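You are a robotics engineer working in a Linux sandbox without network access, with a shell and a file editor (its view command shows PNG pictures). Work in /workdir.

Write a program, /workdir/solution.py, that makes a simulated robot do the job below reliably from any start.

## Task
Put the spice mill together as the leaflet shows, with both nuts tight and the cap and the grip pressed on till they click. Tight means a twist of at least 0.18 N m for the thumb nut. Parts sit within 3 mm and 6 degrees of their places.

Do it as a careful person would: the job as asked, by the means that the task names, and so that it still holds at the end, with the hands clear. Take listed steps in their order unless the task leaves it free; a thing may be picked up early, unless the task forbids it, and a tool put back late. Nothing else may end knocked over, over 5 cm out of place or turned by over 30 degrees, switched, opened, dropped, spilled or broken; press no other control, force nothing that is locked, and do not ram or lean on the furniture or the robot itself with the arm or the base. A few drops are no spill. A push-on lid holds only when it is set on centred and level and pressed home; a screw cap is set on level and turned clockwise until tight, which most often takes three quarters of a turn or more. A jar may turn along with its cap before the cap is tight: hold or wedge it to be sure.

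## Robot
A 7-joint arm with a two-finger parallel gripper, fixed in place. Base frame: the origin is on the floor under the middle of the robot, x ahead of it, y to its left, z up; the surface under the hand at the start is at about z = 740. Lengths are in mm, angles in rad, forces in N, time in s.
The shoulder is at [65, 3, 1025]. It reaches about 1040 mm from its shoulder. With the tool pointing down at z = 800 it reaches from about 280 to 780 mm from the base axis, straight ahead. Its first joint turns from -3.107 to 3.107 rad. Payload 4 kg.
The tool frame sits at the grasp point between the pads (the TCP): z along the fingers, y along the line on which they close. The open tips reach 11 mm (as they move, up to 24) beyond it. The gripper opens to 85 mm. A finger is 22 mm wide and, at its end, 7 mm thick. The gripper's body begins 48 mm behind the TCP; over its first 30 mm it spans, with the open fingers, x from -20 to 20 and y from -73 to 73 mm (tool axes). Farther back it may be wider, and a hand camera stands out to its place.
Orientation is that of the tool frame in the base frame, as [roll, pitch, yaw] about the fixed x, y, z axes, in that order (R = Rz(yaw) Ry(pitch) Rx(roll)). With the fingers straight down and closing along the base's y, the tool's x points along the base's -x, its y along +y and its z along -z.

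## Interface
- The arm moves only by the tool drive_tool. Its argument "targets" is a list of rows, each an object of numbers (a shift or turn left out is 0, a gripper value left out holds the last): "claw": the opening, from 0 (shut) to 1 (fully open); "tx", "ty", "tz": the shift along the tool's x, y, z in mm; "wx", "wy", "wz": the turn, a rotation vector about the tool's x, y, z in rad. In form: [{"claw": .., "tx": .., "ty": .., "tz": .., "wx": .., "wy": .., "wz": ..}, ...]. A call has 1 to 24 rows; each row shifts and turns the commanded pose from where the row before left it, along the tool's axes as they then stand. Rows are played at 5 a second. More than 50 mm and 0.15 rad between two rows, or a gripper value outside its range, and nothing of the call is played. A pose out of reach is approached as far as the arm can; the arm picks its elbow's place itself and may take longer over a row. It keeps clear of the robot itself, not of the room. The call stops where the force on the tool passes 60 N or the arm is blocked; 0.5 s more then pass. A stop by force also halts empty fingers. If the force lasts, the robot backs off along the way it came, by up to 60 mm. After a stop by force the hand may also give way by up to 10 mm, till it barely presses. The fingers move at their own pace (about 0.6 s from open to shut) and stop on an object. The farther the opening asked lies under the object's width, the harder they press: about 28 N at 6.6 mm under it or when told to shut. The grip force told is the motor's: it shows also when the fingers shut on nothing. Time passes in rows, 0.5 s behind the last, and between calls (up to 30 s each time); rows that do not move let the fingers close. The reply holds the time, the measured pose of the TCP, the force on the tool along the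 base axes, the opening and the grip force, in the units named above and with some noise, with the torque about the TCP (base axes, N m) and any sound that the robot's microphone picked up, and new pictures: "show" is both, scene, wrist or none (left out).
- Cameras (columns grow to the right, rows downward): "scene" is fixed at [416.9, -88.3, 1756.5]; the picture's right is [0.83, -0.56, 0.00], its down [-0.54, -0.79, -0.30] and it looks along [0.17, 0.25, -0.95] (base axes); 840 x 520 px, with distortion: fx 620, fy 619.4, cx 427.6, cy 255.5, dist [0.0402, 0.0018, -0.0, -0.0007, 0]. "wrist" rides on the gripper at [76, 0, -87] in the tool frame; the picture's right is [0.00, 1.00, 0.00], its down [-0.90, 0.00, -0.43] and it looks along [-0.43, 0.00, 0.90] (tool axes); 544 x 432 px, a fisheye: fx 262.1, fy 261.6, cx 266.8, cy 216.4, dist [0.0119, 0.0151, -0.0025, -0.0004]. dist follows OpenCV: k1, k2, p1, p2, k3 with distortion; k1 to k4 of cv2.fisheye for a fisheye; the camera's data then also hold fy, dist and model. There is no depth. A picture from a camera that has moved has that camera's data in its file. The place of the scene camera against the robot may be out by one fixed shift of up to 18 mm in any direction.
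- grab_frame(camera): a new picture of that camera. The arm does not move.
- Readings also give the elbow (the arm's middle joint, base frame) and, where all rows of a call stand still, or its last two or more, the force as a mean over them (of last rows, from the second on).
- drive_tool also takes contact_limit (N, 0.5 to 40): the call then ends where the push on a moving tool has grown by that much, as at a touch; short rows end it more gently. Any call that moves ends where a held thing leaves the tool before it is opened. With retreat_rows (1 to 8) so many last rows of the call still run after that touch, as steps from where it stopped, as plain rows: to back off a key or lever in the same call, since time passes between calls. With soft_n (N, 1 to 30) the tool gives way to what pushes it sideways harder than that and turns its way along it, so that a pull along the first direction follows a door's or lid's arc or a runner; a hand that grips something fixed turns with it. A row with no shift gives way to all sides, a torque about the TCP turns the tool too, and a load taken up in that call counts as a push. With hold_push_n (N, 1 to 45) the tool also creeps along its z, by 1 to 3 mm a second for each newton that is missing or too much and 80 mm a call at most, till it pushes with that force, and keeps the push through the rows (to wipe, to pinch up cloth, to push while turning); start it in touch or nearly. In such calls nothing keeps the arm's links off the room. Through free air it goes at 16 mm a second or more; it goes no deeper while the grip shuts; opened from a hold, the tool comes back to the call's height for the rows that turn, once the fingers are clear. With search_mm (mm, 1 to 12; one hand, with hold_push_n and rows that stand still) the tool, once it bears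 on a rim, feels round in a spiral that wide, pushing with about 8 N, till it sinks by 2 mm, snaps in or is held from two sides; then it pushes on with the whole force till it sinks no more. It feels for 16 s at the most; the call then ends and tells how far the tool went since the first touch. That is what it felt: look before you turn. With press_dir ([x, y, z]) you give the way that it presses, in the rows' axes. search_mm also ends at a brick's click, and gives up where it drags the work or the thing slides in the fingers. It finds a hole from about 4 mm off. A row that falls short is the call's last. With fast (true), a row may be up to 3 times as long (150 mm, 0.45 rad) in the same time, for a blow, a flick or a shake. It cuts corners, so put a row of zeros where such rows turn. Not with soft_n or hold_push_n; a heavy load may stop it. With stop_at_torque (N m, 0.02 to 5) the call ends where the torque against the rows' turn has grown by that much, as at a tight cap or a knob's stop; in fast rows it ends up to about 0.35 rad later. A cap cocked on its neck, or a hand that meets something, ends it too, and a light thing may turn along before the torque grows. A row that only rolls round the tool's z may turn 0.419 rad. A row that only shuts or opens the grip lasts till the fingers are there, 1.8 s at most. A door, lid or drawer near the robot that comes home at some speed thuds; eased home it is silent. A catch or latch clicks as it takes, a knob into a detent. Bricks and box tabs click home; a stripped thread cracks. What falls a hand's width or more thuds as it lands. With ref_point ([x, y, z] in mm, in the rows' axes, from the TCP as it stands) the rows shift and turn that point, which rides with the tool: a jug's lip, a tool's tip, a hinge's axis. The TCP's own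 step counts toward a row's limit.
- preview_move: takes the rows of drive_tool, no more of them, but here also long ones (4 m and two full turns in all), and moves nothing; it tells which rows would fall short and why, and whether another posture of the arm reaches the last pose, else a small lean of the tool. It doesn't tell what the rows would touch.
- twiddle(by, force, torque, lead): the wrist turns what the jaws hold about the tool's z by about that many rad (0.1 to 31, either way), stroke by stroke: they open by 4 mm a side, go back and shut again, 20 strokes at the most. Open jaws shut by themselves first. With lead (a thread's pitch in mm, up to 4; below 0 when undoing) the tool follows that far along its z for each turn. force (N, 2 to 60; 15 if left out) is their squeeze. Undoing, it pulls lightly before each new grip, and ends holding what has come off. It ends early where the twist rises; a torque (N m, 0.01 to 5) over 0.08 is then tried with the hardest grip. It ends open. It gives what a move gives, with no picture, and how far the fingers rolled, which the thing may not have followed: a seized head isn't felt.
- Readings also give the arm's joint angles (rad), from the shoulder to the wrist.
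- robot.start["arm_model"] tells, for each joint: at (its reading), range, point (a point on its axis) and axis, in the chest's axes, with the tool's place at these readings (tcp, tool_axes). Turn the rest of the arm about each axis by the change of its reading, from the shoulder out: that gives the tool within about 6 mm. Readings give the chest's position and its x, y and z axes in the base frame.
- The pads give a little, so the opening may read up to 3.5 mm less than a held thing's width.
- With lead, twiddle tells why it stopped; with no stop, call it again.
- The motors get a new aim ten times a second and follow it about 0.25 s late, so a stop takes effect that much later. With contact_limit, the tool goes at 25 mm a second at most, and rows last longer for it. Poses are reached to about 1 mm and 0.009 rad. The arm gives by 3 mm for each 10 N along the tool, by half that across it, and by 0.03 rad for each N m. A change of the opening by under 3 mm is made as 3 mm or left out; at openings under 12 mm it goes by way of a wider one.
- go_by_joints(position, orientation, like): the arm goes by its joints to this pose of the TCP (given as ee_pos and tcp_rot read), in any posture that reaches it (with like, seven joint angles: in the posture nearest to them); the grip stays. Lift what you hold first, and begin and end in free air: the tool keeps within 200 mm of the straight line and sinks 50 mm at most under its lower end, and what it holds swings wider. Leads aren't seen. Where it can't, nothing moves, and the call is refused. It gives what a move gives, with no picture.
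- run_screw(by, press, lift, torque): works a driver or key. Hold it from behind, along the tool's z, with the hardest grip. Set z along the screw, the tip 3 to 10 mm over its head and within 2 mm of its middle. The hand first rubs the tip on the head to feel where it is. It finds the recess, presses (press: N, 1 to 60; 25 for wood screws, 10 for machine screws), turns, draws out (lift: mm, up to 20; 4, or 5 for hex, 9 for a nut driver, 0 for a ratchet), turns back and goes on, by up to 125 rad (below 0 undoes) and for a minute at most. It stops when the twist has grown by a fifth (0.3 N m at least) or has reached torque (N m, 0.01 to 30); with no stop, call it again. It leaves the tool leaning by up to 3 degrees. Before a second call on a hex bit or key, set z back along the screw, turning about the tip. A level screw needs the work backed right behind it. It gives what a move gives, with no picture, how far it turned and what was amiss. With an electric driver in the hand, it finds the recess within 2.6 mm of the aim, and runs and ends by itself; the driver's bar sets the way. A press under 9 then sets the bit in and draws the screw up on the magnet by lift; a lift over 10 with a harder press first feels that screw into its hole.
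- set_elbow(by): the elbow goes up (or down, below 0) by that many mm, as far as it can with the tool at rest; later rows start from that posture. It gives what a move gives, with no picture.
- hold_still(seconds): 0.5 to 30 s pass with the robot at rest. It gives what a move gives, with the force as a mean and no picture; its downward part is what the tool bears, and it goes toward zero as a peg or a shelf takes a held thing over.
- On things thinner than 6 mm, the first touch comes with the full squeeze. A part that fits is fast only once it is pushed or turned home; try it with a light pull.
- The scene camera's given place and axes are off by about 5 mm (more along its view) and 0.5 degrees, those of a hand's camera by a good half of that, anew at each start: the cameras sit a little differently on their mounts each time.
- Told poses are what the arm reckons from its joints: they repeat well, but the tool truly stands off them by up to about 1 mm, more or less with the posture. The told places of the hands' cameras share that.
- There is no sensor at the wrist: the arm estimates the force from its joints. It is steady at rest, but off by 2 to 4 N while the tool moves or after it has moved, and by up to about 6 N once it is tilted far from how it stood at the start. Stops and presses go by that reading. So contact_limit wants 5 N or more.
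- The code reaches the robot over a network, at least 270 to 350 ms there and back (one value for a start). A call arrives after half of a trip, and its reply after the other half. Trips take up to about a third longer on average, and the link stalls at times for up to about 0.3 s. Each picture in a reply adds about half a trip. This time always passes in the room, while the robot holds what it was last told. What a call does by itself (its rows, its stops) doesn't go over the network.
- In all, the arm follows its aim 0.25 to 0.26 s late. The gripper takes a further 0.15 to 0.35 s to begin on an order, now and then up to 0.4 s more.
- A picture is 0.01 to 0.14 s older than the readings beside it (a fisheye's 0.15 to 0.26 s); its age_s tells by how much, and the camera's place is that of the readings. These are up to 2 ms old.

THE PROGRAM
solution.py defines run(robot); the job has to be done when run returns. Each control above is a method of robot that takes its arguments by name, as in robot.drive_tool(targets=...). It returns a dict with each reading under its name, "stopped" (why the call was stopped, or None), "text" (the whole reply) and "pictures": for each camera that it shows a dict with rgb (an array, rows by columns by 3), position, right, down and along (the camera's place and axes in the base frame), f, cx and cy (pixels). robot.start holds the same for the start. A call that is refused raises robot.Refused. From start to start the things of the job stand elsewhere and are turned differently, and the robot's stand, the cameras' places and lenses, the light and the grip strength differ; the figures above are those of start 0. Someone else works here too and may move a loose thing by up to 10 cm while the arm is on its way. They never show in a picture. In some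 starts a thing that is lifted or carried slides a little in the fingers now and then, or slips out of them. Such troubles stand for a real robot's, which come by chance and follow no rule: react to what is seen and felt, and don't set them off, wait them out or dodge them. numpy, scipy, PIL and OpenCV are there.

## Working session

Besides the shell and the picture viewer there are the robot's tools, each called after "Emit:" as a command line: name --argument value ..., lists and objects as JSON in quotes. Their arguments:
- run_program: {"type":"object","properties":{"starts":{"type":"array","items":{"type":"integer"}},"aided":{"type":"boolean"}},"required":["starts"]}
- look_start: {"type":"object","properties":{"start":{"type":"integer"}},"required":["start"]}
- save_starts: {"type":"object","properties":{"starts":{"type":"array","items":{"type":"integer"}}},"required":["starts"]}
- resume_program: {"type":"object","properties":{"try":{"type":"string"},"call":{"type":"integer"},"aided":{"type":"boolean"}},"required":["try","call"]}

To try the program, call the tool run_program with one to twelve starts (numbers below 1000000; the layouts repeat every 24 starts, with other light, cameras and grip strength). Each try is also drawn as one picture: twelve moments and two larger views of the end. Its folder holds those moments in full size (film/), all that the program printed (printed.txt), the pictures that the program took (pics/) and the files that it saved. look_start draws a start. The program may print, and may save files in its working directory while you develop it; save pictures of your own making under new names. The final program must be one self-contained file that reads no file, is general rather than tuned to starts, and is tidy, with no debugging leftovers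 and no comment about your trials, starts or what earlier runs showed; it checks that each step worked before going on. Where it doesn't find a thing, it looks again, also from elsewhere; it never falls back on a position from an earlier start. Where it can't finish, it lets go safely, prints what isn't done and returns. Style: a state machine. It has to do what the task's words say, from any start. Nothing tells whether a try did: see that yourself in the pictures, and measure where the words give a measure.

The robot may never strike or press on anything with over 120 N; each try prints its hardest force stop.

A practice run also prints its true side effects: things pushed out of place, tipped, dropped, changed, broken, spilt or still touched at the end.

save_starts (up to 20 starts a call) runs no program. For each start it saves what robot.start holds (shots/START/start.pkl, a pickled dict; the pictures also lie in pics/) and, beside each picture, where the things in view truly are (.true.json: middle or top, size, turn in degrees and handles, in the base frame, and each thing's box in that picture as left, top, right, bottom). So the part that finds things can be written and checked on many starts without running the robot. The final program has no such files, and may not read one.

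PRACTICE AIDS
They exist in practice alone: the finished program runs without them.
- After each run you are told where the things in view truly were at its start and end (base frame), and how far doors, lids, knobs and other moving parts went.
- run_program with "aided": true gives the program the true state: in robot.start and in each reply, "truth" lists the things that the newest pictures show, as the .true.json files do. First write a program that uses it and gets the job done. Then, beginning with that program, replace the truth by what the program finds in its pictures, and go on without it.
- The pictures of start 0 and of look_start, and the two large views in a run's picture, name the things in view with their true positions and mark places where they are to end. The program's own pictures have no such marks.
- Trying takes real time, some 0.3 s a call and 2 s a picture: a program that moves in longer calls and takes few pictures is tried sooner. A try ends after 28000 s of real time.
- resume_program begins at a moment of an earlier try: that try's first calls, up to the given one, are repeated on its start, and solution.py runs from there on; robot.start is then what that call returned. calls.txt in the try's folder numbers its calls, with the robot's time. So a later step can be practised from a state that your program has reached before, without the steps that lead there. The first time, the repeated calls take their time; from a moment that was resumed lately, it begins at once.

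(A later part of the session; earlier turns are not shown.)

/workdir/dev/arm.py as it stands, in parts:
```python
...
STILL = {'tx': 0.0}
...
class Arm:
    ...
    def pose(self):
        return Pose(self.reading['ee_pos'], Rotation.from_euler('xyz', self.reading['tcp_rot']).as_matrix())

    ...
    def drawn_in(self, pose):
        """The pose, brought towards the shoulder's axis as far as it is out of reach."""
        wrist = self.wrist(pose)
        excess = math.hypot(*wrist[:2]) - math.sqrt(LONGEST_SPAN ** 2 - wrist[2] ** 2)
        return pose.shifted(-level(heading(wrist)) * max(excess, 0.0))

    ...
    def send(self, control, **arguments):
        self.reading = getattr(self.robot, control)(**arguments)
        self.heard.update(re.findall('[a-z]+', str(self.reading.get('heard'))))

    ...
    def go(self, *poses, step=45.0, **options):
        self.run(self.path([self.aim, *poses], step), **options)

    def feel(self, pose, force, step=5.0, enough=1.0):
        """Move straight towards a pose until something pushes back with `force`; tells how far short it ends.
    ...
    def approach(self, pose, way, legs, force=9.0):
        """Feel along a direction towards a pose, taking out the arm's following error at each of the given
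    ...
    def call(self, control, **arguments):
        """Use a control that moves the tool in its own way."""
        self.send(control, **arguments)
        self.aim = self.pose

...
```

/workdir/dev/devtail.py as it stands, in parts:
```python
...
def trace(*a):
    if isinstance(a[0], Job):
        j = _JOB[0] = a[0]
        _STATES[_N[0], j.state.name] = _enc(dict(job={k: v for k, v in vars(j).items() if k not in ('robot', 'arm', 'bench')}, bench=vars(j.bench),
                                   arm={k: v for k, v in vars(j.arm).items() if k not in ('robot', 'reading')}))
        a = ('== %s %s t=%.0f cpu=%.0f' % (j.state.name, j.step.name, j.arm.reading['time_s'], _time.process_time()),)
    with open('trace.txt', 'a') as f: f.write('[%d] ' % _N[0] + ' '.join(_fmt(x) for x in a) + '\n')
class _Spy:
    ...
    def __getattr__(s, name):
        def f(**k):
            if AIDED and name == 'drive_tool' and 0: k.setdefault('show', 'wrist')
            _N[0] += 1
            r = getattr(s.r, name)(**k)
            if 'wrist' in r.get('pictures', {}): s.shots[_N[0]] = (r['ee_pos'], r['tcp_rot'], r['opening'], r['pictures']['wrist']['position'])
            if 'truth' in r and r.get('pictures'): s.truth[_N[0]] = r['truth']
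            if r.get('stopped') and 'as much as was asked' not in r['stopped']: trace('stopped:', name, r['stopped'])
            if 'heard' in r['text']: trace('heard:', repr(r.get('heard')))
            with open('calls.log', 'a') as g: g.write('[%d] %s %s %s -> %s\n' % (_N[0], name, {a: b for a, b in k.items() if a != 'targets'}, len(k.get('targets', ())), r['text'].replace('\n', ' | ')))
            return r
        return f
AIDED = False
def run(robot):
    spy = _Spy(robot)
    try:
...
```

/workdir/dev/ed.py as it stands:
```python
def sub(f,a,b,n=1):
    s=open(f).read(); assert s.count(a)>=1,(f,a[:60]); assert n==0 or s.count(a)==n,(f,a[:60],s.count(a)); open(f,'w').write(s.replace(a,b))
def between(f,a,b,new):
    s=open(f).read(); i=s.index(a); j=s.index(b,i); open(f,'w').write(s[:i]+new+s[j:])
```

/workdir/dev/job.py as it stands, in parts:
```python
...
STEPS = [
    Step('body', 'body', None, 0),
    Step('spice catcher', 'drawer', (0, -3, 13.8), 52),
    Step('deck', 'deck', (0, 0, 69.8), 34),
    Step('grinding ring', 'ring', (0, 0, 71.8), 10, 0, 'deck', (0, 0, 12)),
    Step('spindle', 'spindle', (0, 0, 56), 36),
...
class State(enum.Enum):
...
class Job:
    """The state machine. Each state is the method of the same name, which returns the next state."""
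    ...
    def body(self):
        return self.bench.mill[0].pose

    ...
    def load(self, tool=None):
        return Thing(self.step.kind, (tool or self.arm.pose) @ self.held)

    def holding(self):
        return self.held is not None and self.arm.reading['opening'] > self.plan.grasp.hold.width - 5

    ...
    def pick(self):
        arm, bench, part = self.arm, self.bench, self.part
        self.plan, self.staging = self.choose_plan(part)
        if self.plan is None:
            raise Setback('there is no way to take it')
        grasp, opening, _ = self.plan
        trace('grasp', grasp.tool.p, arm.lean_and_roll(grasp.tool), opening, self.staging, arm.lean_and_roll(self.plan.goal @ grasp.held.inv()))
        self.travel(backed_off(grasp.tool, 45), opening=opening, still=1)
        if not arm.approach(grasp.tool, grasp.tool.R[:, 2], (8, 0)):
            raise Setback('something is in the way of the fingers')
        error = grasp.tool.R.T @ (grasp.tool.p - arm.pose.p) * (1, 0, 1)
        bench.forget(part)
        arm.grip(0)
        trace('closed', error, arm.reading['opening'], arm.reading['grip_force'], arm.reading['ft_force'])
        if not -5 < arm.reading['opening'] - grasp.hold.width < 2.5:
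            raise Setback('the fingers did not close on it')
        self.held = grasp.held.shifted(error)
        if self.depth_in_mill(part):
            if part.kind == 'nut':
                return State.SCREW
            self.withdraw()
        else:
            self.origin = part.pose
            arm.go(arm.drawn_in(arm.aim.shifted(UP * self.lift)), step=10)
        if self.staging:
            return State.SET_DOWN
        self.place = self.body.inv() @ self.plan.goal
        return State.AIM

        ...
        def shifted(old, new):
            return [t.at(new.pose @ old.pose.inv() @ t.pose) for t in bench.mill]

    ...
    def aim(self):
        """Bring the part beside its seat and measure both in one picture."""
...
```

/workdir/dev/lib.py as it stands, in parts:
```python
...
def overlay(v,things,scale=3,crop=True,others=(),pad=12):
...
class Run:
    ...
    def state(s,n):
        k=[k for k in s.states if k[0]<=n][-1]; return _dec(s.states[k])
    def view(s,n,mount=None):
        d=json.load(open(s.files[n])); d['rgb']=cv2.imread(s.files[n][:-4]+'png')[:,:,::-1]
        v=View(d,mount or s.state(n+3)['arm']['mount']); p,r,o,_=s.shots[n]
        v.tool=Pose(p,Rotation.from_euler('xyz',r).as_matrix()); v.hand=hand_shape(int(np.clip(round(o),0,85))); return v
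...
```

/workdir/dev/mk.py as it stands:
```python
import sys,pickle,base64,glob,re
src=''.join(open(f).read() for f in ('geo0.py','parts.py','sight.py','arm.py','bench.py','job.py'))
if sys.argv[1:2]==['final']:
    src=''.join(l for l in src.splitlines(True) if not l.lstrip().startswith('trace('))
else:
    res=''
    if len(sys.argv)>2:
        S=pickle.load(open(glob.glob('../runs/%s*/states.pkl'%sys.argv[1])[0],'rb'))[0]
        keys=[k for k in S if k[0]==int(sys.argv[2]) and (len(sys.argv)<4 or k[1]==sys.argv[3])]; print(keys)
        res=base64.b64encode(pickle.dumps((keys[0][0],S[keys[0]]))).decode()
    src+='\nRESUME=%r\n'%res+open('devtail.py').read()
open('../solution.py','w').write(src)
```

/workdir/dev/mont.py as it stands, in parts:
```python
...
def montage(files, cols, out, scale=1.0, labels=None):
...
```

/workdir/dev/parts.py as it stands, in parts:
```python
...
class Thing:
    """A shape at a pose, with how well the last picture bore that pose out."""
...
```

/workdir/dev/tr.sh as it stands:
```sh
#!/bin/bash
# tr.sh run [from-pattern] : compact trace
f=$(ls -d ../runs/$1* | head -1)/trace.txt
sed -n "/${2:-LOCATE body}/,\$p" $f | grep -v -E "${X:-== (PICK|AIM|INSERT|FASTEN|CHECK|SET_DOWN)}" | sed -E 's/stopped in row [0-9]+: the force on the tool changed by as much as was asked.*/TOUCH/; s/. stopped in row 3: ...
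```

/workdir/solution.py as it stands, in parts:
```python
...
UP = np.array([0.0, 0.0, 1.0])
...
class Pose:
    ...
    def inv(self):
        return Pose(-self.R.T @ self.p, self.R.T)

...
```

```bash
cd /workdir/dev; for s in 1 6 2 7 4 8; do echo "--- start $s"; W=250 X='search [a-z]+ (\(|None)|leg |== ' ./tr.sh 015_start$s "AIM crank grip" | sed '/SETBACK/q' | head -18; done
```

```text
--- start 1
[218] load [0.03 0.62 -0.02] [-0. -0. 0.] 0.60 (0.60, 0.44, 0.34, 0.11, 0.12, 0.58, 0.59)
[218] mill [370.84 397.12 739.72] [0.14 0.37 -0.01] 0.15 0.84
[218] guide [76.94 2.19 174.22] 0.90 0.59
[222] in -0.98 [76.43 1.75 167.73] (0.20, -0.90, 2.90) None
[225] side ([1.57 -0.02 0. ], -0.76) (-0.90, 1.84, -1.39, 2.05, 0.22, 0.38, 0.10) (304.10, -326.20, 919.80) [0. -0. 0.]
[230] heard: 'snap'
[231] pinched 44.50 44.20 (0.30, -2.80, -0.10) [0.78 -0.04 -0.53] Counter({'one': 30, 'snap': 1})
[233] mill [370.38 395.74 739.74] [-0.46 -1.38 0.02] -0.28 0.65
[233] check [76.59 5.12 164.4 ] 0.63 180.28 0.38 (0.38, 0.19, 0.17, 0.26, 0.14, 0.11)
--- start 6
[216] load [-0. 0.35 0.01] [0. -0. -0.] 0.67 (0.67, 0.43, 0.17, 0.13, 0.11, 0.67, 0.67)
[216] mill [555.08 -4.58 739.67] [-0.08 0.88 -0. ] 0.14 0.89
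[216] guide [75.38 1.9 174.57] 1.36 0.57
[220] in -1.12 [76.15 2.67 167.61] (1.30, 0.60, 2.40) None
[223] side ([0.94 -1.26 0. ], -0.76) (-1.06, 1.06, -0.02, 2.09, -1.45, 1.55, 1.58) (236.00, -321.90, 1231.00) [-0. -0. 0.]
[228] heard: 'snap'
[229] pinched 44.40 38.60 (-0.30, -0.70, -2.60) [-0.32 -0.21 -0.61] Counter({'one': 20, 'snap': 1})
[231] mill [555.61 -5.13 739.7 ] [0.53 -0.55 0.04] -0.25 0.66
[231] check [75.2 2.59 164.05] 1.89 -74.77 0.61 (0.61, 0.28, 0.20, 0.33, 0.28, 0.22)
--- start 2
[235] load [0. -0.62 -0.03] [0. -0. -0.] 0.77 (0.77, 0.57, 0.42, 0.09, 0.09, 0.77, 0.77)
[235] mill [558.78 31.55 739.47] [0.75 -0.83 -0.01] -0.00 0.87
[235] guide [76.62 1.18 173.6 ] 0.89 0.64
[239] in -0.79 [76.84 1.52 167.9 ] (-0.30, -0.60, 0.80) None
[242] side ([1.02 -1.19 0. ], -0.76) (-0.85, 1.06, 0.14, 2.10, -1.51, 1.69, 1.60) (297.00, -280.10, 1231.00) [-0.01 -0. -0.01]
[247] heard: 'snap'
[248] pinched 44.40 35.60 (2.20, -1.70, -0.60) [0.44 -0.25 0.07] Counter({'one': 30, 'snap': 1})
[250] mill [558.65 32.36 739.43] [-0.12 0.81 -0.04] -0.04 0.65
[250] check [78.1 1.8 166.22] 0.62 -14.96 0.25 (0.25, 0.25, 0.22, 0.24, 0.16, 0.16)
[250] SETBACK it is not on the mill
--- start 7
[229] load [-0.7 0.98 -0.02] [-0.01 0. 0. ] 0.78 (0.76, 0.56, 0.13, 0.10, 0.11, 0.76, 0.75)
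[229] mill [563.73 -21.73 739.96] [1.13 -0.86 -0.01] -0.12 0.91
[229] guide [75.65 -1.61 173.93] -0.71 0.71
[233] heard: 'pop'
[233] in -1.02 [75.14 -1.48 167.68] (-0.50, -1.90, 1.00) None
[236] side ([0.9 -1.29 0. ], -0.76) (-1.10, 1.07, -0.05, 2.08, -1.46, 1.54, 1.57) (223.10, -331.00, 1226.00) [0.01 -0.01 0. ]
[241] heard: 'snap'
[242] pinched 44.10 31.80 (-0.70, 0.40, -0.60) [0.43 0.07 0.31] Counter({'one': 42, 'pop': 1, 'snap': 1})
[244] mill [563.37 -21.32 739.98] [-0.37 0.41 0.02] -0.34 0.67
[244] check [76.47 -0.54 166.16] 0.72 -59.66 0.28 (0.28, 0.27, 0.22, 0.20, 0.16, 0.17)
[244] SETBACK it is not on the mill
--- start 4
[220] load [-0.52 -0.55 0.14] [-0.01 -0.01 0. ] 0.78 (0.78, 0.40, 0.22, 0.11, 0.10, 0.77, 0.77)
[220] mill [555.32 -16.39 739.73] [1. -0.33 -0.01] 0.03 0.84
[220] guide [76.38 0.44 174.04] 0.24 0.37
[224] heard: 'pop'
[224] in -1.41 [76.09 0.44 167.28] (-0.70, 0.20, -0.40) None
[227] side ([0.91 -1.28 0. ], -0.76) (-1.31, 1.11, -0.33, 2.09, -1.37, 1.28, 1.54) (151.70, -364.00, 1215.00) [-0. -0. -0.]
[232] heard: 'snap'
[233] pinched 44.50 29.80 (-6.60, -6.80, -1.60) [-0.3 -0.82 0.4 ] Counter({'one': 30, 'pop': 1, 'snap': 1})
[235] mill [555.06 -15.94 739.72] [-0.25 0.45 -0.01] -0.15 0.67
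[235] check [77.05 1.13 166.12] 0.40 255.15 0.23 (0.23, 0.21, 0.20, 0.19, 0.11, 0.09)
[235] SETBACK it is not on the mill
--- start 8
[228] load [-0.58 0.9 -0.02] [-0. 0. -0.] 0.69 (0.68, 0.49, 0.15, 0.09, 0.10, 0.67, 0.68)
[228] mill [560.16 87.84 739.96] [0.14 -0.4 0.01] -0.03 0.81
[228] guide [76.25 -1.46 173.79] -0.87 0.57
[232] heard: 'pop'
[232] in -1.63 [75.38 -1.71 167.06] (0.00, 1.00, 0.40) None
[235] side ([1.15 -1.07 0. ], -0.76) (-1.13, 1.12, -0.39, 2.07, -1.37, 1.22, 1.52) (216.90, -344.00, 1209.10) [0. 0. -0.01]
[240] heard: 'snap'
[241] pinched 44.30 42.20 (-0.40, -0.20, -1.30) [0.24 -0.32 -0.8 ] Counter({'one': 41, 'pop': 1, 'snap': 1})
[243] mill [559.42 87.3 739.9 ] [-0.74 -0.54 -0.06] -0.37 0.62
[243] check [76.04 0.11 165.74] 0.55 255.37 0.17 (0.17, 0.12, 0.20, 0.21, 0.06, 0.08)
[243] SETBACK it is not on the mill
```

```bash
cd /workdir/dev && W=210 X='zzz' ./tr.sh 015_start5 "LOCATE second" | head -48; echo; W=200 X='zzz' ./tr.sh 015_start9 "LOCATE hopper" | head -44
```

```text
[114] == LOCATE second thumb nut t=501 cpu=68
[116] close [578.67 231.55 751.81] [-1.14 -0.85 -0. ] -10.79 0.00 0.83
[116] == PICK second thumb nut t=511 cpu=69
[116] grasp [578.67 231.55 771.01] ([-0. -0. 0.], 0.44) 43.30 False ([0. -0. 0.], 0.13)
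[118] leg 8 [-0.67 0.35 -0.71] (1.20, 0.30, 1.20)
[119] leg 0 [-0.57 0.05 -0.41] (1.00, 0.30, 1.90)
[120] closed [0.33 0. -0.41] 25.30 42.50 (1.10, 0.40, 2.10)
[121] == AIM second thumb nut t=521 cpu=69
[123] load [-0.84 0.99 -0.01] [0. -0. 0.] 0.59 (0.57, 0.27, 0.10, 0.07, 0.10, 0.57, 0.16)
[123] mill [545.18 -110.83 740.14] [0.58 -0.39 -0.02] 0.03 0.85
[123] == INSERT second thumb nut t=529 cpu=70
[125] leg 9 [0.34 -0.17 -0.23] (0.70, 0.00, 1.00)
[126] leg 4 [0.54 -0.37 0.67] (2.10, -0.10, 0.80)
[128] in 0.43 [68.27 -0.1 101.98] (0.90, 0.00, 1.40) None
[128] == SCREW second thumb nut t=538 cpu=70
[129] stopped: twiddle the grip shut on nothing
[129] twiddle fingers rolled: 3.665 | strokes: 2 | stopped: the grip shut on nothing [69.26 -2.85 104.88]
[131] == CHECK second thumb nut t=565 cpu=70
[131] mill [545.46 -110.6 740.12] [0.28 0.24 -0.02] 0.21 0.83
[131] check [68.94 -0.42 95.58] 0.02 29.79 0.05 (0.05, 0.09, 0.07, 0.05)
[131] SETBACK it is not on the mill
[131] == RECOVER second thumb nut t=565 cpu=70
[133] == LOCATE second thumb nut t=569 cpu=71
[133] == SURVEY second thumb nut t=569 cpu=71
[134] search nut ([765.66 -133.03 752.63], 0.64, 1.57)
[134] == LOCATE second thumb nut t=572 cpu=74
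[135] close [764.6 -129.63 752.61] [-1.06 3.4 -0.02] 66.43 89.94 0.51
[135] == PICK second thumb nut t=580 cpu=76
[135] grasp [764.96 -128.81 769.51] ([0.07 -0.03 0. ], 1.34) 43.30 True ([-0.06 0.05 0. ], -2.00)
[137] leg 8 [0.4 0.19 -0.19] (1.40, -0.40, 1.30)
[138] leg 0 [0.24 -0.49 -0.11] (1.00, 0.50, 1.40)
[139] closed [0.36 -0. -0.08] 14.80 42.10 (0.90, 0.60, 1.50)
[139] SETBACK the fingers did not close on it
[139] == RECOVER second thumb nut t=593 cpu=77
[142] == LOCATE second thumb nut t=598 cpu=77
[142] == SURVEY second thumb nut t=598 cpu=77
[143] search nut ([764.42 -133.65 752.64], 0.59, 1.57)
[143] == LOCATE second thumb nut t=602 cpu=79
[144] close [764.49 -129.35 752.68] [0.07 4.3 0.04] -113.31 91.15 0.49
[144] == PICK second thumb nut t=608 cpu=81
[144] grasp [764.85 -128.53 769.53] ([0.07 -0.03 0. ], 1.35) 43.30 True ([0.08 0.02 0. ], 2.00)
[146] leg 8 [-0.29 -0.28 0.2 ] (1.90, 0.90, 0.70)
[147] leg 0 [0.55 -0.37 -0.23] (1.00, -0.20, 0.80)
[148] closed [0.14 -0. -0.22] 15.20 42.70 (0.90, -0.20, 0.80)
[148] SETBACK the fingers did not close on it
[148] == RECOVER second thumb nut t=620 cpu=81
[151] == LOCATE second thumb nut t=625 cpu=81
[151] == SURVEY second thumb nut t=625 cpu=81

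[80] == LOCATE hopper t=248 cpu=61
[81] close [440.09 -680.95 767.33] [-0.07 0.86 0.46] 44.93 0.02 0.70
[81] == PICK hopper t=253 cpu=62
[81] grasp [439.39 -679.75 788.62] ([-0.19 -0.11 0. ], 0.01) 75.90 False ([-0.18 -0.13 0. ], -0.26)
[83] leg 8 [0.18 -0.56 3.47] (2.40, -1.90, 0.10)
[83] SETBACK something is in the way of the fingers
[83] == RECOVER hopper t=258 cpu=62
[85] == LOCATE hopper t=262 cpu=62
[86] close [440.1 -681.02 767.53] [0.01 -0.07 0.19] 44.91 0.04 0.71
[86] == PICK hopper t=264 cpu=64
[86] grasp [439.4 -679.83 788.82] ([-0.19 -0.11 0. ], 0.01) 75.90 False ([-0.18 -0.13 0. ], -0.26)
[88] leg 8 [-0.52 0.02 -1.02] (0.70, -0.80, 0.10)
[89] leg 0 [0.2 -0.77 0.68] (-0.40, -0.30, 0.30)
[90] closed [-0.9 -0. 0.5] 56.00 27.30 (0.40, -1.90, 0.60)
[91] == AIM hopper t=275 cpu=64
[92] stopped: drive_tool stopped in row 10: the held thing left the tool; the commanded pose is now the measured one
[92] SETBACK stopped in row 10: the held thing left the tool; the commanded pose is now the measured one
[92] == RECOVER hopper t=278 cpu=64
[95] == LOCATE hopper t=284 cpu=64
[95] == SURVEY hopper t=284 cpu=64
[96] search hopper ([446.14 -529.93 766.6 ], 0.46, 0.00)
[96] == LOCATE hopper t=286 cpu=66
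[97] close [442.66 -523.71 766.82] [-3.48 6.21 0.22] 7.89 0.01 0.30
[97] == SURVEY hopper t=291 cpu=69
[98] search hopper ([446.97 -528.12 766.55], 0.47, 0.00)
[98] == LOCATE hopper t=296 cpu=70
[99] close [443.38 -524.2 766.56] [-3.58 3.92 0.01] 7.33 0.01 0.33
[99] == SURVEY hopper t=302 cpu=72
[100] search hopper ([448.02 -528.69 766.62], 0.50, 0.00)
[100] == LOCATE hopper t=306 cpu=74
[101] close [443.44 -522.58 766.61] [-4.58 6.11 -0. ] 6.00 0.01 0.32
[101] == SURVEY hopper t=311 cpu=76
[102] search hopper ([446.3 -527.9 766.55], 0.41, 0.00)
[102] == LOCATE hopper t=316 cpu=78
[103] close [443.06 -524.09 766.59] [-3.23 3.81 0.05] 7.38 0.00 0.35
[103] == SURVEY hopper t=321 cpu=80
[104] search hopper ([447.78 -528.5 766.58], 0.51, 0.00)
[104] == LOCATE hopper t=326 cpu=82
[105] close [443.18 -522.37 766.55] [-4.6 6.13 -0.03] 6.01 0.01 0.31
[105] == SURVEY hopper t=331 cpu=84
[106] search hopper ([445.93 -528.22 766.59], 0.40, 0.00)
[106] == LOCATE hopper t=336 cpu=85
[107] close [443.4 -524.41 766.68] [-2.53 3.81 0.09] 7.39 0.01 0.34
[107] == SURVEY hopper t=340 cpu=87
```

```bash
cd /workdir/dev && grep -h " lag " ../runs/015_start{1,2,4,6,7,8}/trace.txt | cut -c1-120 | head -30;  grep -h " lag " ../runs/015_start9/trace.txt | cut -c1-120 | head -12; W=200 X='zzz' ./tr.sh 015_start2 "LOCATE grinding ring" | head -14
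```

```text
[17] lag [ -4.1  -5.9 -26.1] [-0.03  0.02 -0.  ] (-0.60, 0.30, -18.40) 634.11
[82] lag [ 0.87 -2.65  3.13] [-0.   -0.01 -0.01] (-0.60, -1.10, 0.20) 707.97
[83] lag [ 0.67 -3.03  3.41] [-0.   -0.01 -0.01] (0.60, -1.40, 0.00) 708.62
[89] lag [-1.83  4.17 -3.05] [-0.   -0.01 -0.01] (1.00, -1.70, -1.20) 461.72
[199] lag [ -0.4  -1.2 -11.7] [-0.01  0.   -0.  ] (0.80, -0.10, -1.80) 565.04
[16] lag [ -6.4   1.1 -19.5] [ 0.    0.03 -0.  ] (-1.70, -1.40, -18.10) 615.02
[58] lag [ 2.4 -0.7  9.4] [-0.01 -0.01  0.  ] (-1.90, -3.50, 18.00) 582.99
[216] lag [ -0.3  -1.  -11.5] [ 0.    0.01 -0.  ] (-0.10, -1.40, -0.30) 559.34
[200] lag [ -0.8   0.  -11.1] [-0. -0. -0.] (-0.50, -0.60, -1.70) 558.25
[207] lag [ -0.8  -0.7 -12.4] [0.   0.01 0.  ] (1.10, 1.40, -2.30) 557.16
[16] lag [ -8.   -1.9 -26. ] [0.   0.03 0.  ] (-1.50, -0.60, -16.10) 633.73
[160] lag [-1.21  1.2  -4.78] [0.   0.01 0.  ] (-0.60, -1.20, 0.80) 582.07
[161] lag [-1.84  1.55 -4.18] [0. 0. 0.] (-1.60, -1.40, 1.60) 461.36
[162] lag [-1.32  1.56 -6.12] [0.01 0.01 0.  ] (-0.80, -0.70, 0.70) 566.60
[163] lag [-1.24  1.8  -6.16] [0.01 0.01 0.  ] (-1.00, -0.60, 2.00) 565.01
[197] lag [ -0.7  -0.6 -11.8] [ 0.    0.01 -0.  ] (-1.70, -0.10, -0.10) 564.69
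[197] lag [ -0.7  -0.8 -12. ] [0.   0.01 0.  ] (-1.00, 0.10, 0.00) 566.36
[292] lag [3.36 1.26 2.22] [-0.   -0.    0.01] (-0.10, 0.30, -0.30) 507.83
[16] lag [ -3.4   2.9 -26.9] [0.01 0.01 0.  ] (4.00, -3.20, -13.50) 703.70
[277] lag [-2.88  2.24 -1.68] [-0.01  0.    0.01] (1.20, -1.50, -0.30) 456.22
[279] lag [-2.39  2.18 -2.38] [-0.    0.    0.01] (0.80, -1.30, -0.80) 456.09
[283] lag [-3.    2.27 -1.88] [-0.    0.    0.01] (0.50, -1.60, 0.30) 456.13
[285] lag [-2.73  2.16 -1.98] [-0.  0.  0.] (-0.20, -1.70, -0.50) 456.09
[288] lag [-2.4   2.4  -2.18] [-0.  0.  0.] (0.60, 0.00, -0.50) 667.55
[289] lag [-3.    2.31 -1.88] [-0. -0.  0.] (1.30, -2.50, -0.30) 455.96
[290] lag [-2.7   2.51 -2.09] [-0.01 -0.    0.  ] (-0.10, -1.40, -0.50) 666.72
[291] lag [-2.97  1.57 -2.38] [-0.    0.    0.01] (-0.10, -1.10, -0.60) 455.19
[293] lag [-2.66  2.48 -2.28] [-0.    0.    0.01] (0.00, -2.40, -1.40) 455.22
[294] lag [-2.5   2.01 -2.47] [-0.  0. -0.] (-0.20, -1.70, -1.00) 666.77
[295] lag [-2.77  2.67 -1.98] [-0.    0.    0.01] (1.10, -1.40, -0.90) 455.25
[50] == LOCATE grinding ring t=181 cpu=58
[51] close [565.39 224.41 754.79] [-0.14 -0.24 0.12] -2.86 0.00 0.84
[51] == PICK grinding ring t=185 cpu=59
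[51] grasp [566.57 225.02 777.19] ([-0.04 0.07 0. ], 0.06) 72 False ([-0.07 -0.04 0. ], 2.09)
[53] leg 8 [0.86 0.49 0.94] (0.50, 0.60, 0.70)
[56] leg 0 [0.83 -0.12 2.71] (-0.70, 0.30, 3.90)
[57] closed [-0.46 -0. 2.76] 0.00 26.00 (-1.90, -3.60, 18.00)
[57] SETBACK the fingers did not close on it
[57] == RECOVER grinding ring t=198 cpu=60
[58] lag [2.4 -0.7 9.4] [-0.01 -0.01 0. ] (-1.90, -3.50, 18.00) 582.99
[60] == LOCATE grinding ring t=204 cpu=60
[60] == SURVEY grinding ring t=204 cpu=60
[61] search ring ([590.27 214.24 754.6 ], 0.75, 0.00)
[61] == LOCATE grinding ring t=207 cpu=64
```

```bash
cd /workdir/dev && cat > t11.py <<'E'
from lib import *
ims=[]
for run,n,kind in (('015_start5',123,None),('015_start5',131,None),('015_start5',135,'nut'),('015_start9',96,'hopper'),('015_start9',97,'hopper')):
    r=Run(run); v=r.view(n); st=r.state(n)
    T=[t for t in st['bench']['loose'] if t.kind==kind][:1] or [t for t in r.state(n-1)['bench']['loose'] if t.kind==kind][:1]
    if n==123: T=[Thing('nut',v.tool@st['job']['held'])]+st['bench']['mill'][:1]
    if T:
        ims.append(overlay(v,T,3 if n!=123 else 2,True,pad=40))
    else: ims.append(overlay(v,[],1.2,False))
montage(ims,3,'m1.png')
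E
python t11.py; grep -h twiddle ../runs/01[45]*/trace.txt | grep rolled | sed -E 's/.*fingers rolled: ([0-9.]+) . strokes: ([0-9]+)(.*)/\1 \2 \3/' | awk '{s+=$1; n+=$2; if ($0 ~ /stopped/) {printf "%.1f/%d ", s, n; s=0; n=0}}'
```

```text
38.1/17 38.3/17 37.8/17 37.8/17 41.4/18 41.6/18 38.1/17 37.8/16 38.1/17 37.6/17 38.3/17 37.8/17 37.8/16 3.7/2 38.1/17 37.8/16 38.1/17 37.8/17 38.2/17 37.9/17 
```

View /workdir/dev/m1.png

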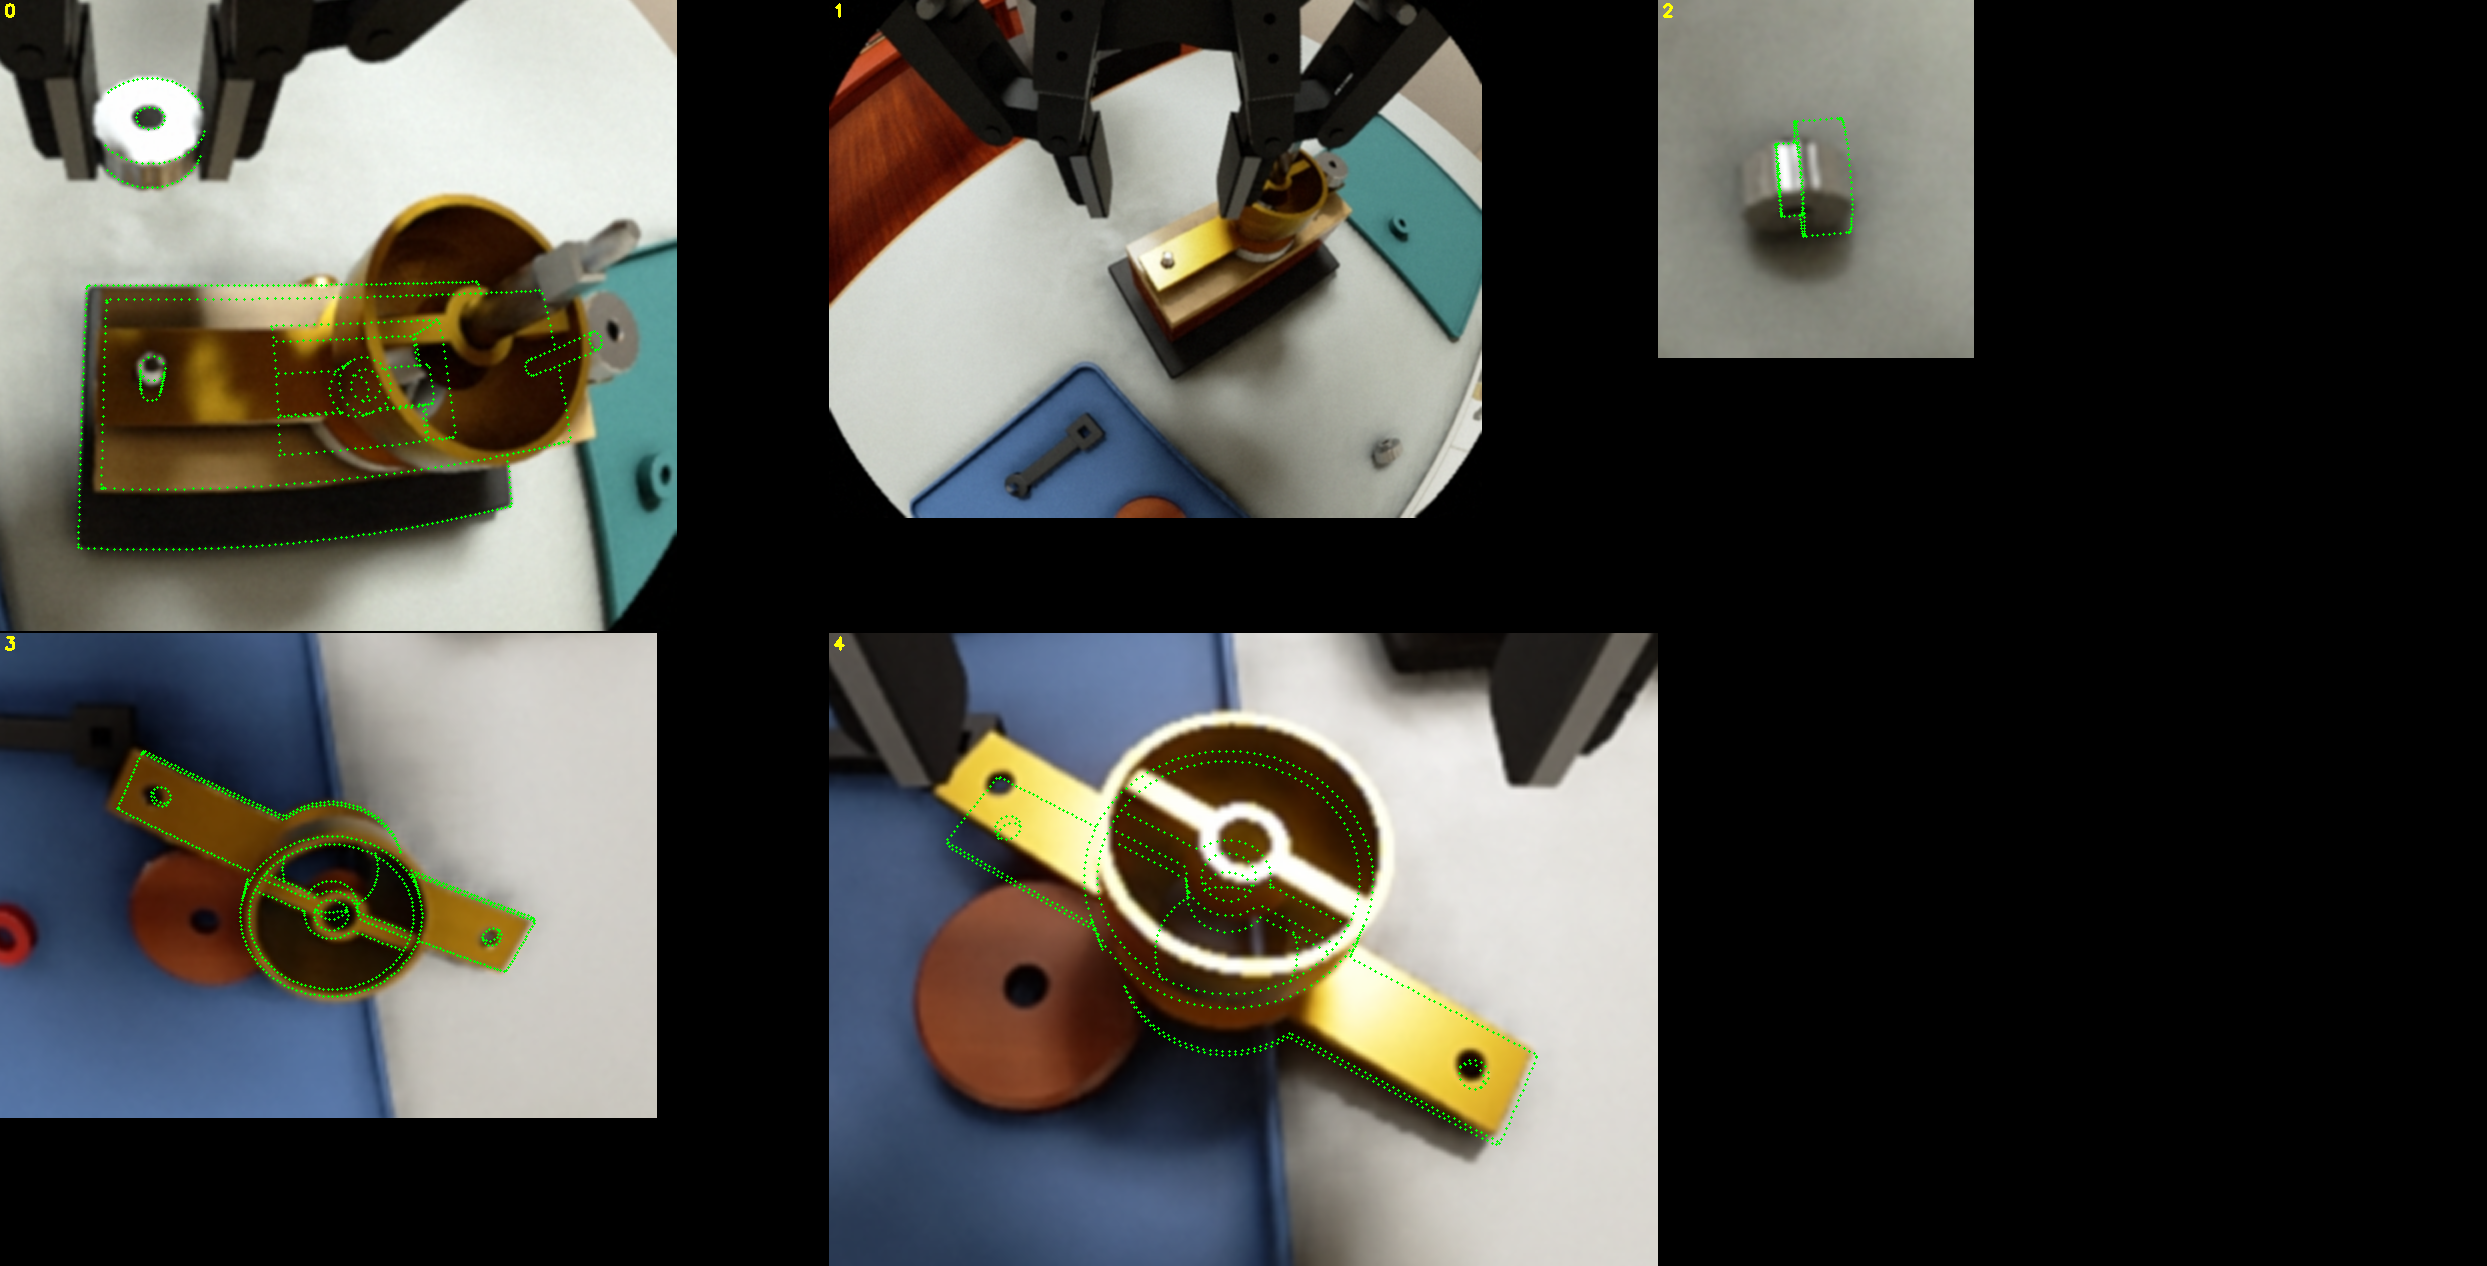

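```bash
cd /workdir/runs && grep -E "^\[(15|16|17|18|19|20)\]" 015_start2/calls.log | sed -E 's/tcp_rot[^|]*\| //; s/\| moment.*opening/| opening/; s/\| joint.*//' | cut -c1-230; grep -E "^\[(12[5-9])\]" 015_start5/calls.log | sed -E 's/\| joint angles[^|]*//; s/\| (elbow|chest)[^|]*//g' | cut -c1-330;  grep -E "^\[(23[0-3])\]" 015_start7/calls.log | sed -E 's/\| joint angles[^|]*//; s/\| (elbow|chest)[^|]*//g' | cut -c1-330; grep -h -B3 "SCREW" 01[45]*/trace.txt | grep " in " | cut -c1-90
```

```text
[15] drive_tool {} 1 -> time_s: 88.8 | ee_pos: [663.1, 37.7, 799.5] | ft_force: [-3.5, -1.4, 1.9] | mean force: [-2.75, -0.87, 0.55] | opening: 58.0 | grip_force: 36.0 
[16] drive_tool {} 3 -> time_s: 90.4 | ee_pos: [657.0, 38.7, 808.7] | ft_force: [-1.7, -1.4, -18.1] | opening: 57.5 | grip_force: 35.0 
[17] drive_tool {'show': 'wrist'} 9 -> time_s: 93.8 | ee_pos: [557.4, 32.7, 827.3] | ft_force: [0.6, -0.5, -18.9] | mean force: [0.28, -0.78, -18.46] | opening: 57.5 | grip_force: 34.7 
[18] drive_tool {} 3 -> time_s: 97.0 | ee_pos: [557.5, 32.8, 811.8] | ft_force: [-1.2, -1.8, -18.0] | opening: 57.5 | grip_force: 35.5 
[19] drive_tool {'contact_limit': 12} 16 -> time_s: 101.0 | ee_pos: [557.3, 32.3, 799.8] | ft_force: [0.0, -1.3, -16.2] | opening: 57.5 | grip_force: 35.8 
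[20] drive_tool {} 1 -> time_s: 103.3 | ee_pos: [556.5, 32.5, 797.9] | ft_force: [-0.1, -1.2, -0.2] | mean force: [-0.61, -0.82, -2.37] | opening: 76.4 | grip_force: 0.0 
[125] drive_tool {'contact_limit': 9.0} 2 -> time_s: 533.4 | ee_pos: [530.6, -176.4, 876.6] | tcp_rot: [3.138, 0.002, -0.227] | ft_force: [0.7, 0.0, 1.0] | moment: [0.15, 0.18, 0.16] | opening: 25.3 | grip_force: 42.7 | joints allow a turn about the tool's z of: [4.014, -3.84] 
[126] drive_tool {'contact_limit': 9.0} 3 -> time_s: 534.8 | ee_pos: [530.8, -176.6, 872.5] | tcp_rot: [3.138, 0.002, -0.227] | ft_force: [2.1, -0.1, 0.8] | moment: [0.09, 0.4, 0.21] | opening: 25.3 | grip_force: 42.8 | joints allow a turn about the tool's z of: [4.014, -3.84] 
[127] drive_tool {'contact_limit': 9} 6 -> time_s: 536.8 | ee_pos: [530.9, -176.7, 868.2] | tcp_rot: [3.138, -0.002, -0.227] | ft_force: [0.6, -0.2, 7.7] | moment: [0.15, 0.24, 0.23] | opening: 25.3 | grip_force: 41.9 | joints allow a turn about the tool's z of: [4.014, -3.84] 
[128] drive_tool {} 1 -> time_s: 537.8 | ee_pos: [530.2, -176.4, 868.1] | tcp_rot: [3.138, 0.002, -0.227] | ft_force: [0.9, 0.0, 1.4] | moment: [0.13, 0.24, 0.18] | opening: 25.3 | grip_force: 43.4 | joints allow a turn about the tool's z of: [4.014, -3.84] 
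[129] twiddle {'by': 31, 'force': 15, 'torque': 0.3, 'lead': 1.0} 0 -> time_s: 561.6 | ee_pos: [527.6, -177.4, 871.0] | tcp_rot: [-3.14, 0.004, -0.759] | ft_force: [2.0, 1.3, 2.2] | mean force: [2.02, 1.21, 2.21] | moment: [-0.1, 0.44, 0.04] | opening: 0.0 | grip_force: 34.1 | fingers rolled: 3.665 | strokes: 2 | stopped: the gr
[230] drive_tool {'contact_limit': 9} 7 -> time_s: 1018.4 | ee_pos: [557.6, -97.0, 966.0] | tcp_rot: [-3.126, -0.004, -0.311] | ft_force: [-1.6, -0.6, 0.5] | moment: [0.11, -0.11, 0.18] | opening: 27.7 | grip_force: 32.0 | joints allow a turn about the tool's z of: [3.665, -4.014] 
[231] drive_tool {'contact_limit': 9.0} 2 -> time_s: 1019.7 | ee_pos: [557.3, -97.1, 961.0] | tcp_rot: [-3.128, -0.003, -0.309] | ft_force: [-1.2, -1.2, 0.8] | moment: [0.18, 0.03, 0.17] | opening: 27.4 | grip_force: 31.8 | joints allow a turn about the tool's z of: [3.665, -4.014] 
[232] drive_tool {'contact_limit': 9.0} 3 -> time_s: 1021.2 | ee_pos: [558.8, -97.0, 954.0] | tcp_rot: [-3.126, -0.003, -0.309] | ft_force: [-1.2, -0.1, 0.6] | moment: [0.05, 0.05, 0.17] | opening: 27.4 | grip_force: 32.2 | joints allow a turn about the tool's z of: [3.665, -4.014] 
[233] drive_tool {'contact_limit': 9} 8 -> time_s: 1023.7 | ee_pos: [559.1, -96.4, 941.0] | tcp_rot: [-3.128, -0.002, -0.309] | ft_force: [-0.5, -1.9, 1.0] | moment: [0.13, 0.09, 0.15] | opening: 27.4 | grip_force: 31.9 | joints allow a turn about the tool's z of: [3.665, -4.014] | heard: pop
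[105] in 0.84 [-67.59  -0.31 102.52] (0.80, 1.40, -1.50) stopped in row 6: the force on th
[122] in 0.54 [ 67.86  -0.54 102.24] (1.00, 1.90, 1.60) stopped in row 6: the force on the
[106] in 0.19 [-68.57  -0.75 101.81] (0.70, -0.60, 1.70) stopped in row 5: the force on th
[125] in -0.11 [ 67.3   -0.5  101.62] (-0.70, 3.10, 3.10) None
[127] in 0.59 [-67.92   0.6  102.44] (0.80, 0.90, 2.00) None
[144] in 1.26 [ 68.3    0.68 103.  ] (0.90, 1.20, 1.60) stopped in row 5: the force on the
[109] in -0.07 [-67.91  -0.37 101.62] (-0.30, -2.00, 3.60) None
[127] in 0.23 [ 68.03  -0.41 101.95] (0.60, -4.30, 2.10) None
[117] in 0.32 [-67.79  -0.38 102.02] (-1.20, 0.20, 0.10) None
[134] in -0.48 [ 68.25   0.12 101.25] (-0.80, -1.80, -0.70) stopped in row 4: the force on
[108] in 0.31 [-67.94   0.02 102.  ] (-0.40, -0.70, 0.90) None
[126] in 0.71 [ 67.58   0.1  102.43] (-3.90, -0.60, 3.50) None
[109] in -0.03 [-68.21  -0.63 101.7 ] (1.40, 0.40, 1.10) None
[128] in 0.43 [ 68.27  -0.1  101.98] (0.90, 0.00, 1.40) None
[108] in 0.38 [-67.88  -0.63 102.05] (-2.70, 1.00, 1.40) None
[125] in -0.71 [ 68.22  -0.33 101.02] (0.80, -1.50, 3.90) None
[108] in -0.48 [-68.49  -0.53 101.19] (-3.80, -1.20, 2.70) None
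[126] in 0.84 [ 67.66  -1.71 101.85] (-1.90, 0.80, -0.20) None
[107] in -0.59 [-67.83   0.41 101.1 ] (-0.60, -0.60, 0.80) None
[125] in 0.07 [ 67.97  -0.37 101.76] (-1.60, -0.50, 0.40) None
```

```bash
cd /workdir/dev && python - <<'E'
from ed import *
s=open('mk.py').read()
s=s.replace("    if len(sys.argv)>2:","    if len(sys.argv)>2 and sys.argv[1]!='exp':").replace("open('../solution.py','w')","if sys.argv[1:2]==['exp']: src+=open(sys.argv[2]).read()\nopen('../solution.py','w')")
open('mk.py','w').write(s)
sub('devtail.py',"            _N[0] += 1\n","            _N[0] += 1\n            if _N[0] > MAX_CALLS: raise RuntimeError('too many calls')\n")
sub('devtail.py',"AIDED = False\n","AIDED = False\nMAX_CALLS = 460\n")
sub('arm.py',"str(self.reading.get('heard'))","self.reading.get('heard', '')")
sub('job.py',"arm.go(arm.drawn_in(arm.aim.shifted(UP * self.lift)), step=10)","arm.go(arm.drawn_in(arm.aim.shifted(UP * self.lift)), step=10, still=7 * (part.kind == 'body'))")
E
cat > exp1.py <<'E'

STEPS[1:] = [STEPS[6]]
def _screw(self):
    arm = self.arm
    base = self.seat.shifted(UP * 6) @ self.held.inv()
    def pull():
        z = arm.pose.p[2]
        arm.call('drive_tool', targets=[STILL] * 2, hold_push_n=6, press_dir=[0, 0, -1])
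        return arm.pose.p[2] - z
    def above(t):
        arm.go(t.shifted(UP * 14), step=10, still=2); arm.aim = arm.pose
    for dx, dy, angle in ((0, 0, 0), (0, 0, 0.7), (0, 0, 1.8), (0.8, 0, 1.8), (-0.8, 0, 1.8), (0, 0.8, 1.8), (0, -0.8, 1.8), (1.6, 0, 1.8), (-1.6, 0, 1.8), (0, 1.6, 1.8), (0, -1.6, 1.8), (2.4, 0, 1.8), (0, 2.4, 1.8)):
        t = base.shifted(self.body.R @ (dx, dy, 0))
        above(t)
        arm.approach(t, -UP, (8, 4))
        short = arm.feel(t.shifted(-UP * 3.5), 7, 1.0, 5.5) - 3.5
        at = self.body.inv()(self.load().pose.p)
        pivot = self.held.p.tolist()
        if angle:
            arm.call('drive_tool', targets=[{'wz': angle / 6}] * 6, hold_push_n=6, ref_point=pivot)
        turned = self.body.inv()(self.load().pose.p)
        rise = pull()
        trace('EXP', dx, dy, angle, at, turned, 'rise', rise, arm.reading['ft_force'], arm.reading['opening'], arm.reading['stopped'])
        if rise < 3:
            arm.call('drive_tool', targets=[{'wz': -(angle + 0.8) / 8}] * 8, ref_point=pivot)
            rise = pull()
            trace('EXP undone', rise, arm.reading['stopped'])
            if rise < 3:
                arm.call('twiddle', by=-8, force=15, lead=-1.0); trace('EXP twiddled', arm.reading['stopped'], arm.reading['opening'])
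        if not self.holding(): break
    return State.DONE
Job.screw = _screw
E
python mk.py exp exp1.py
```

```text
(no output)
```

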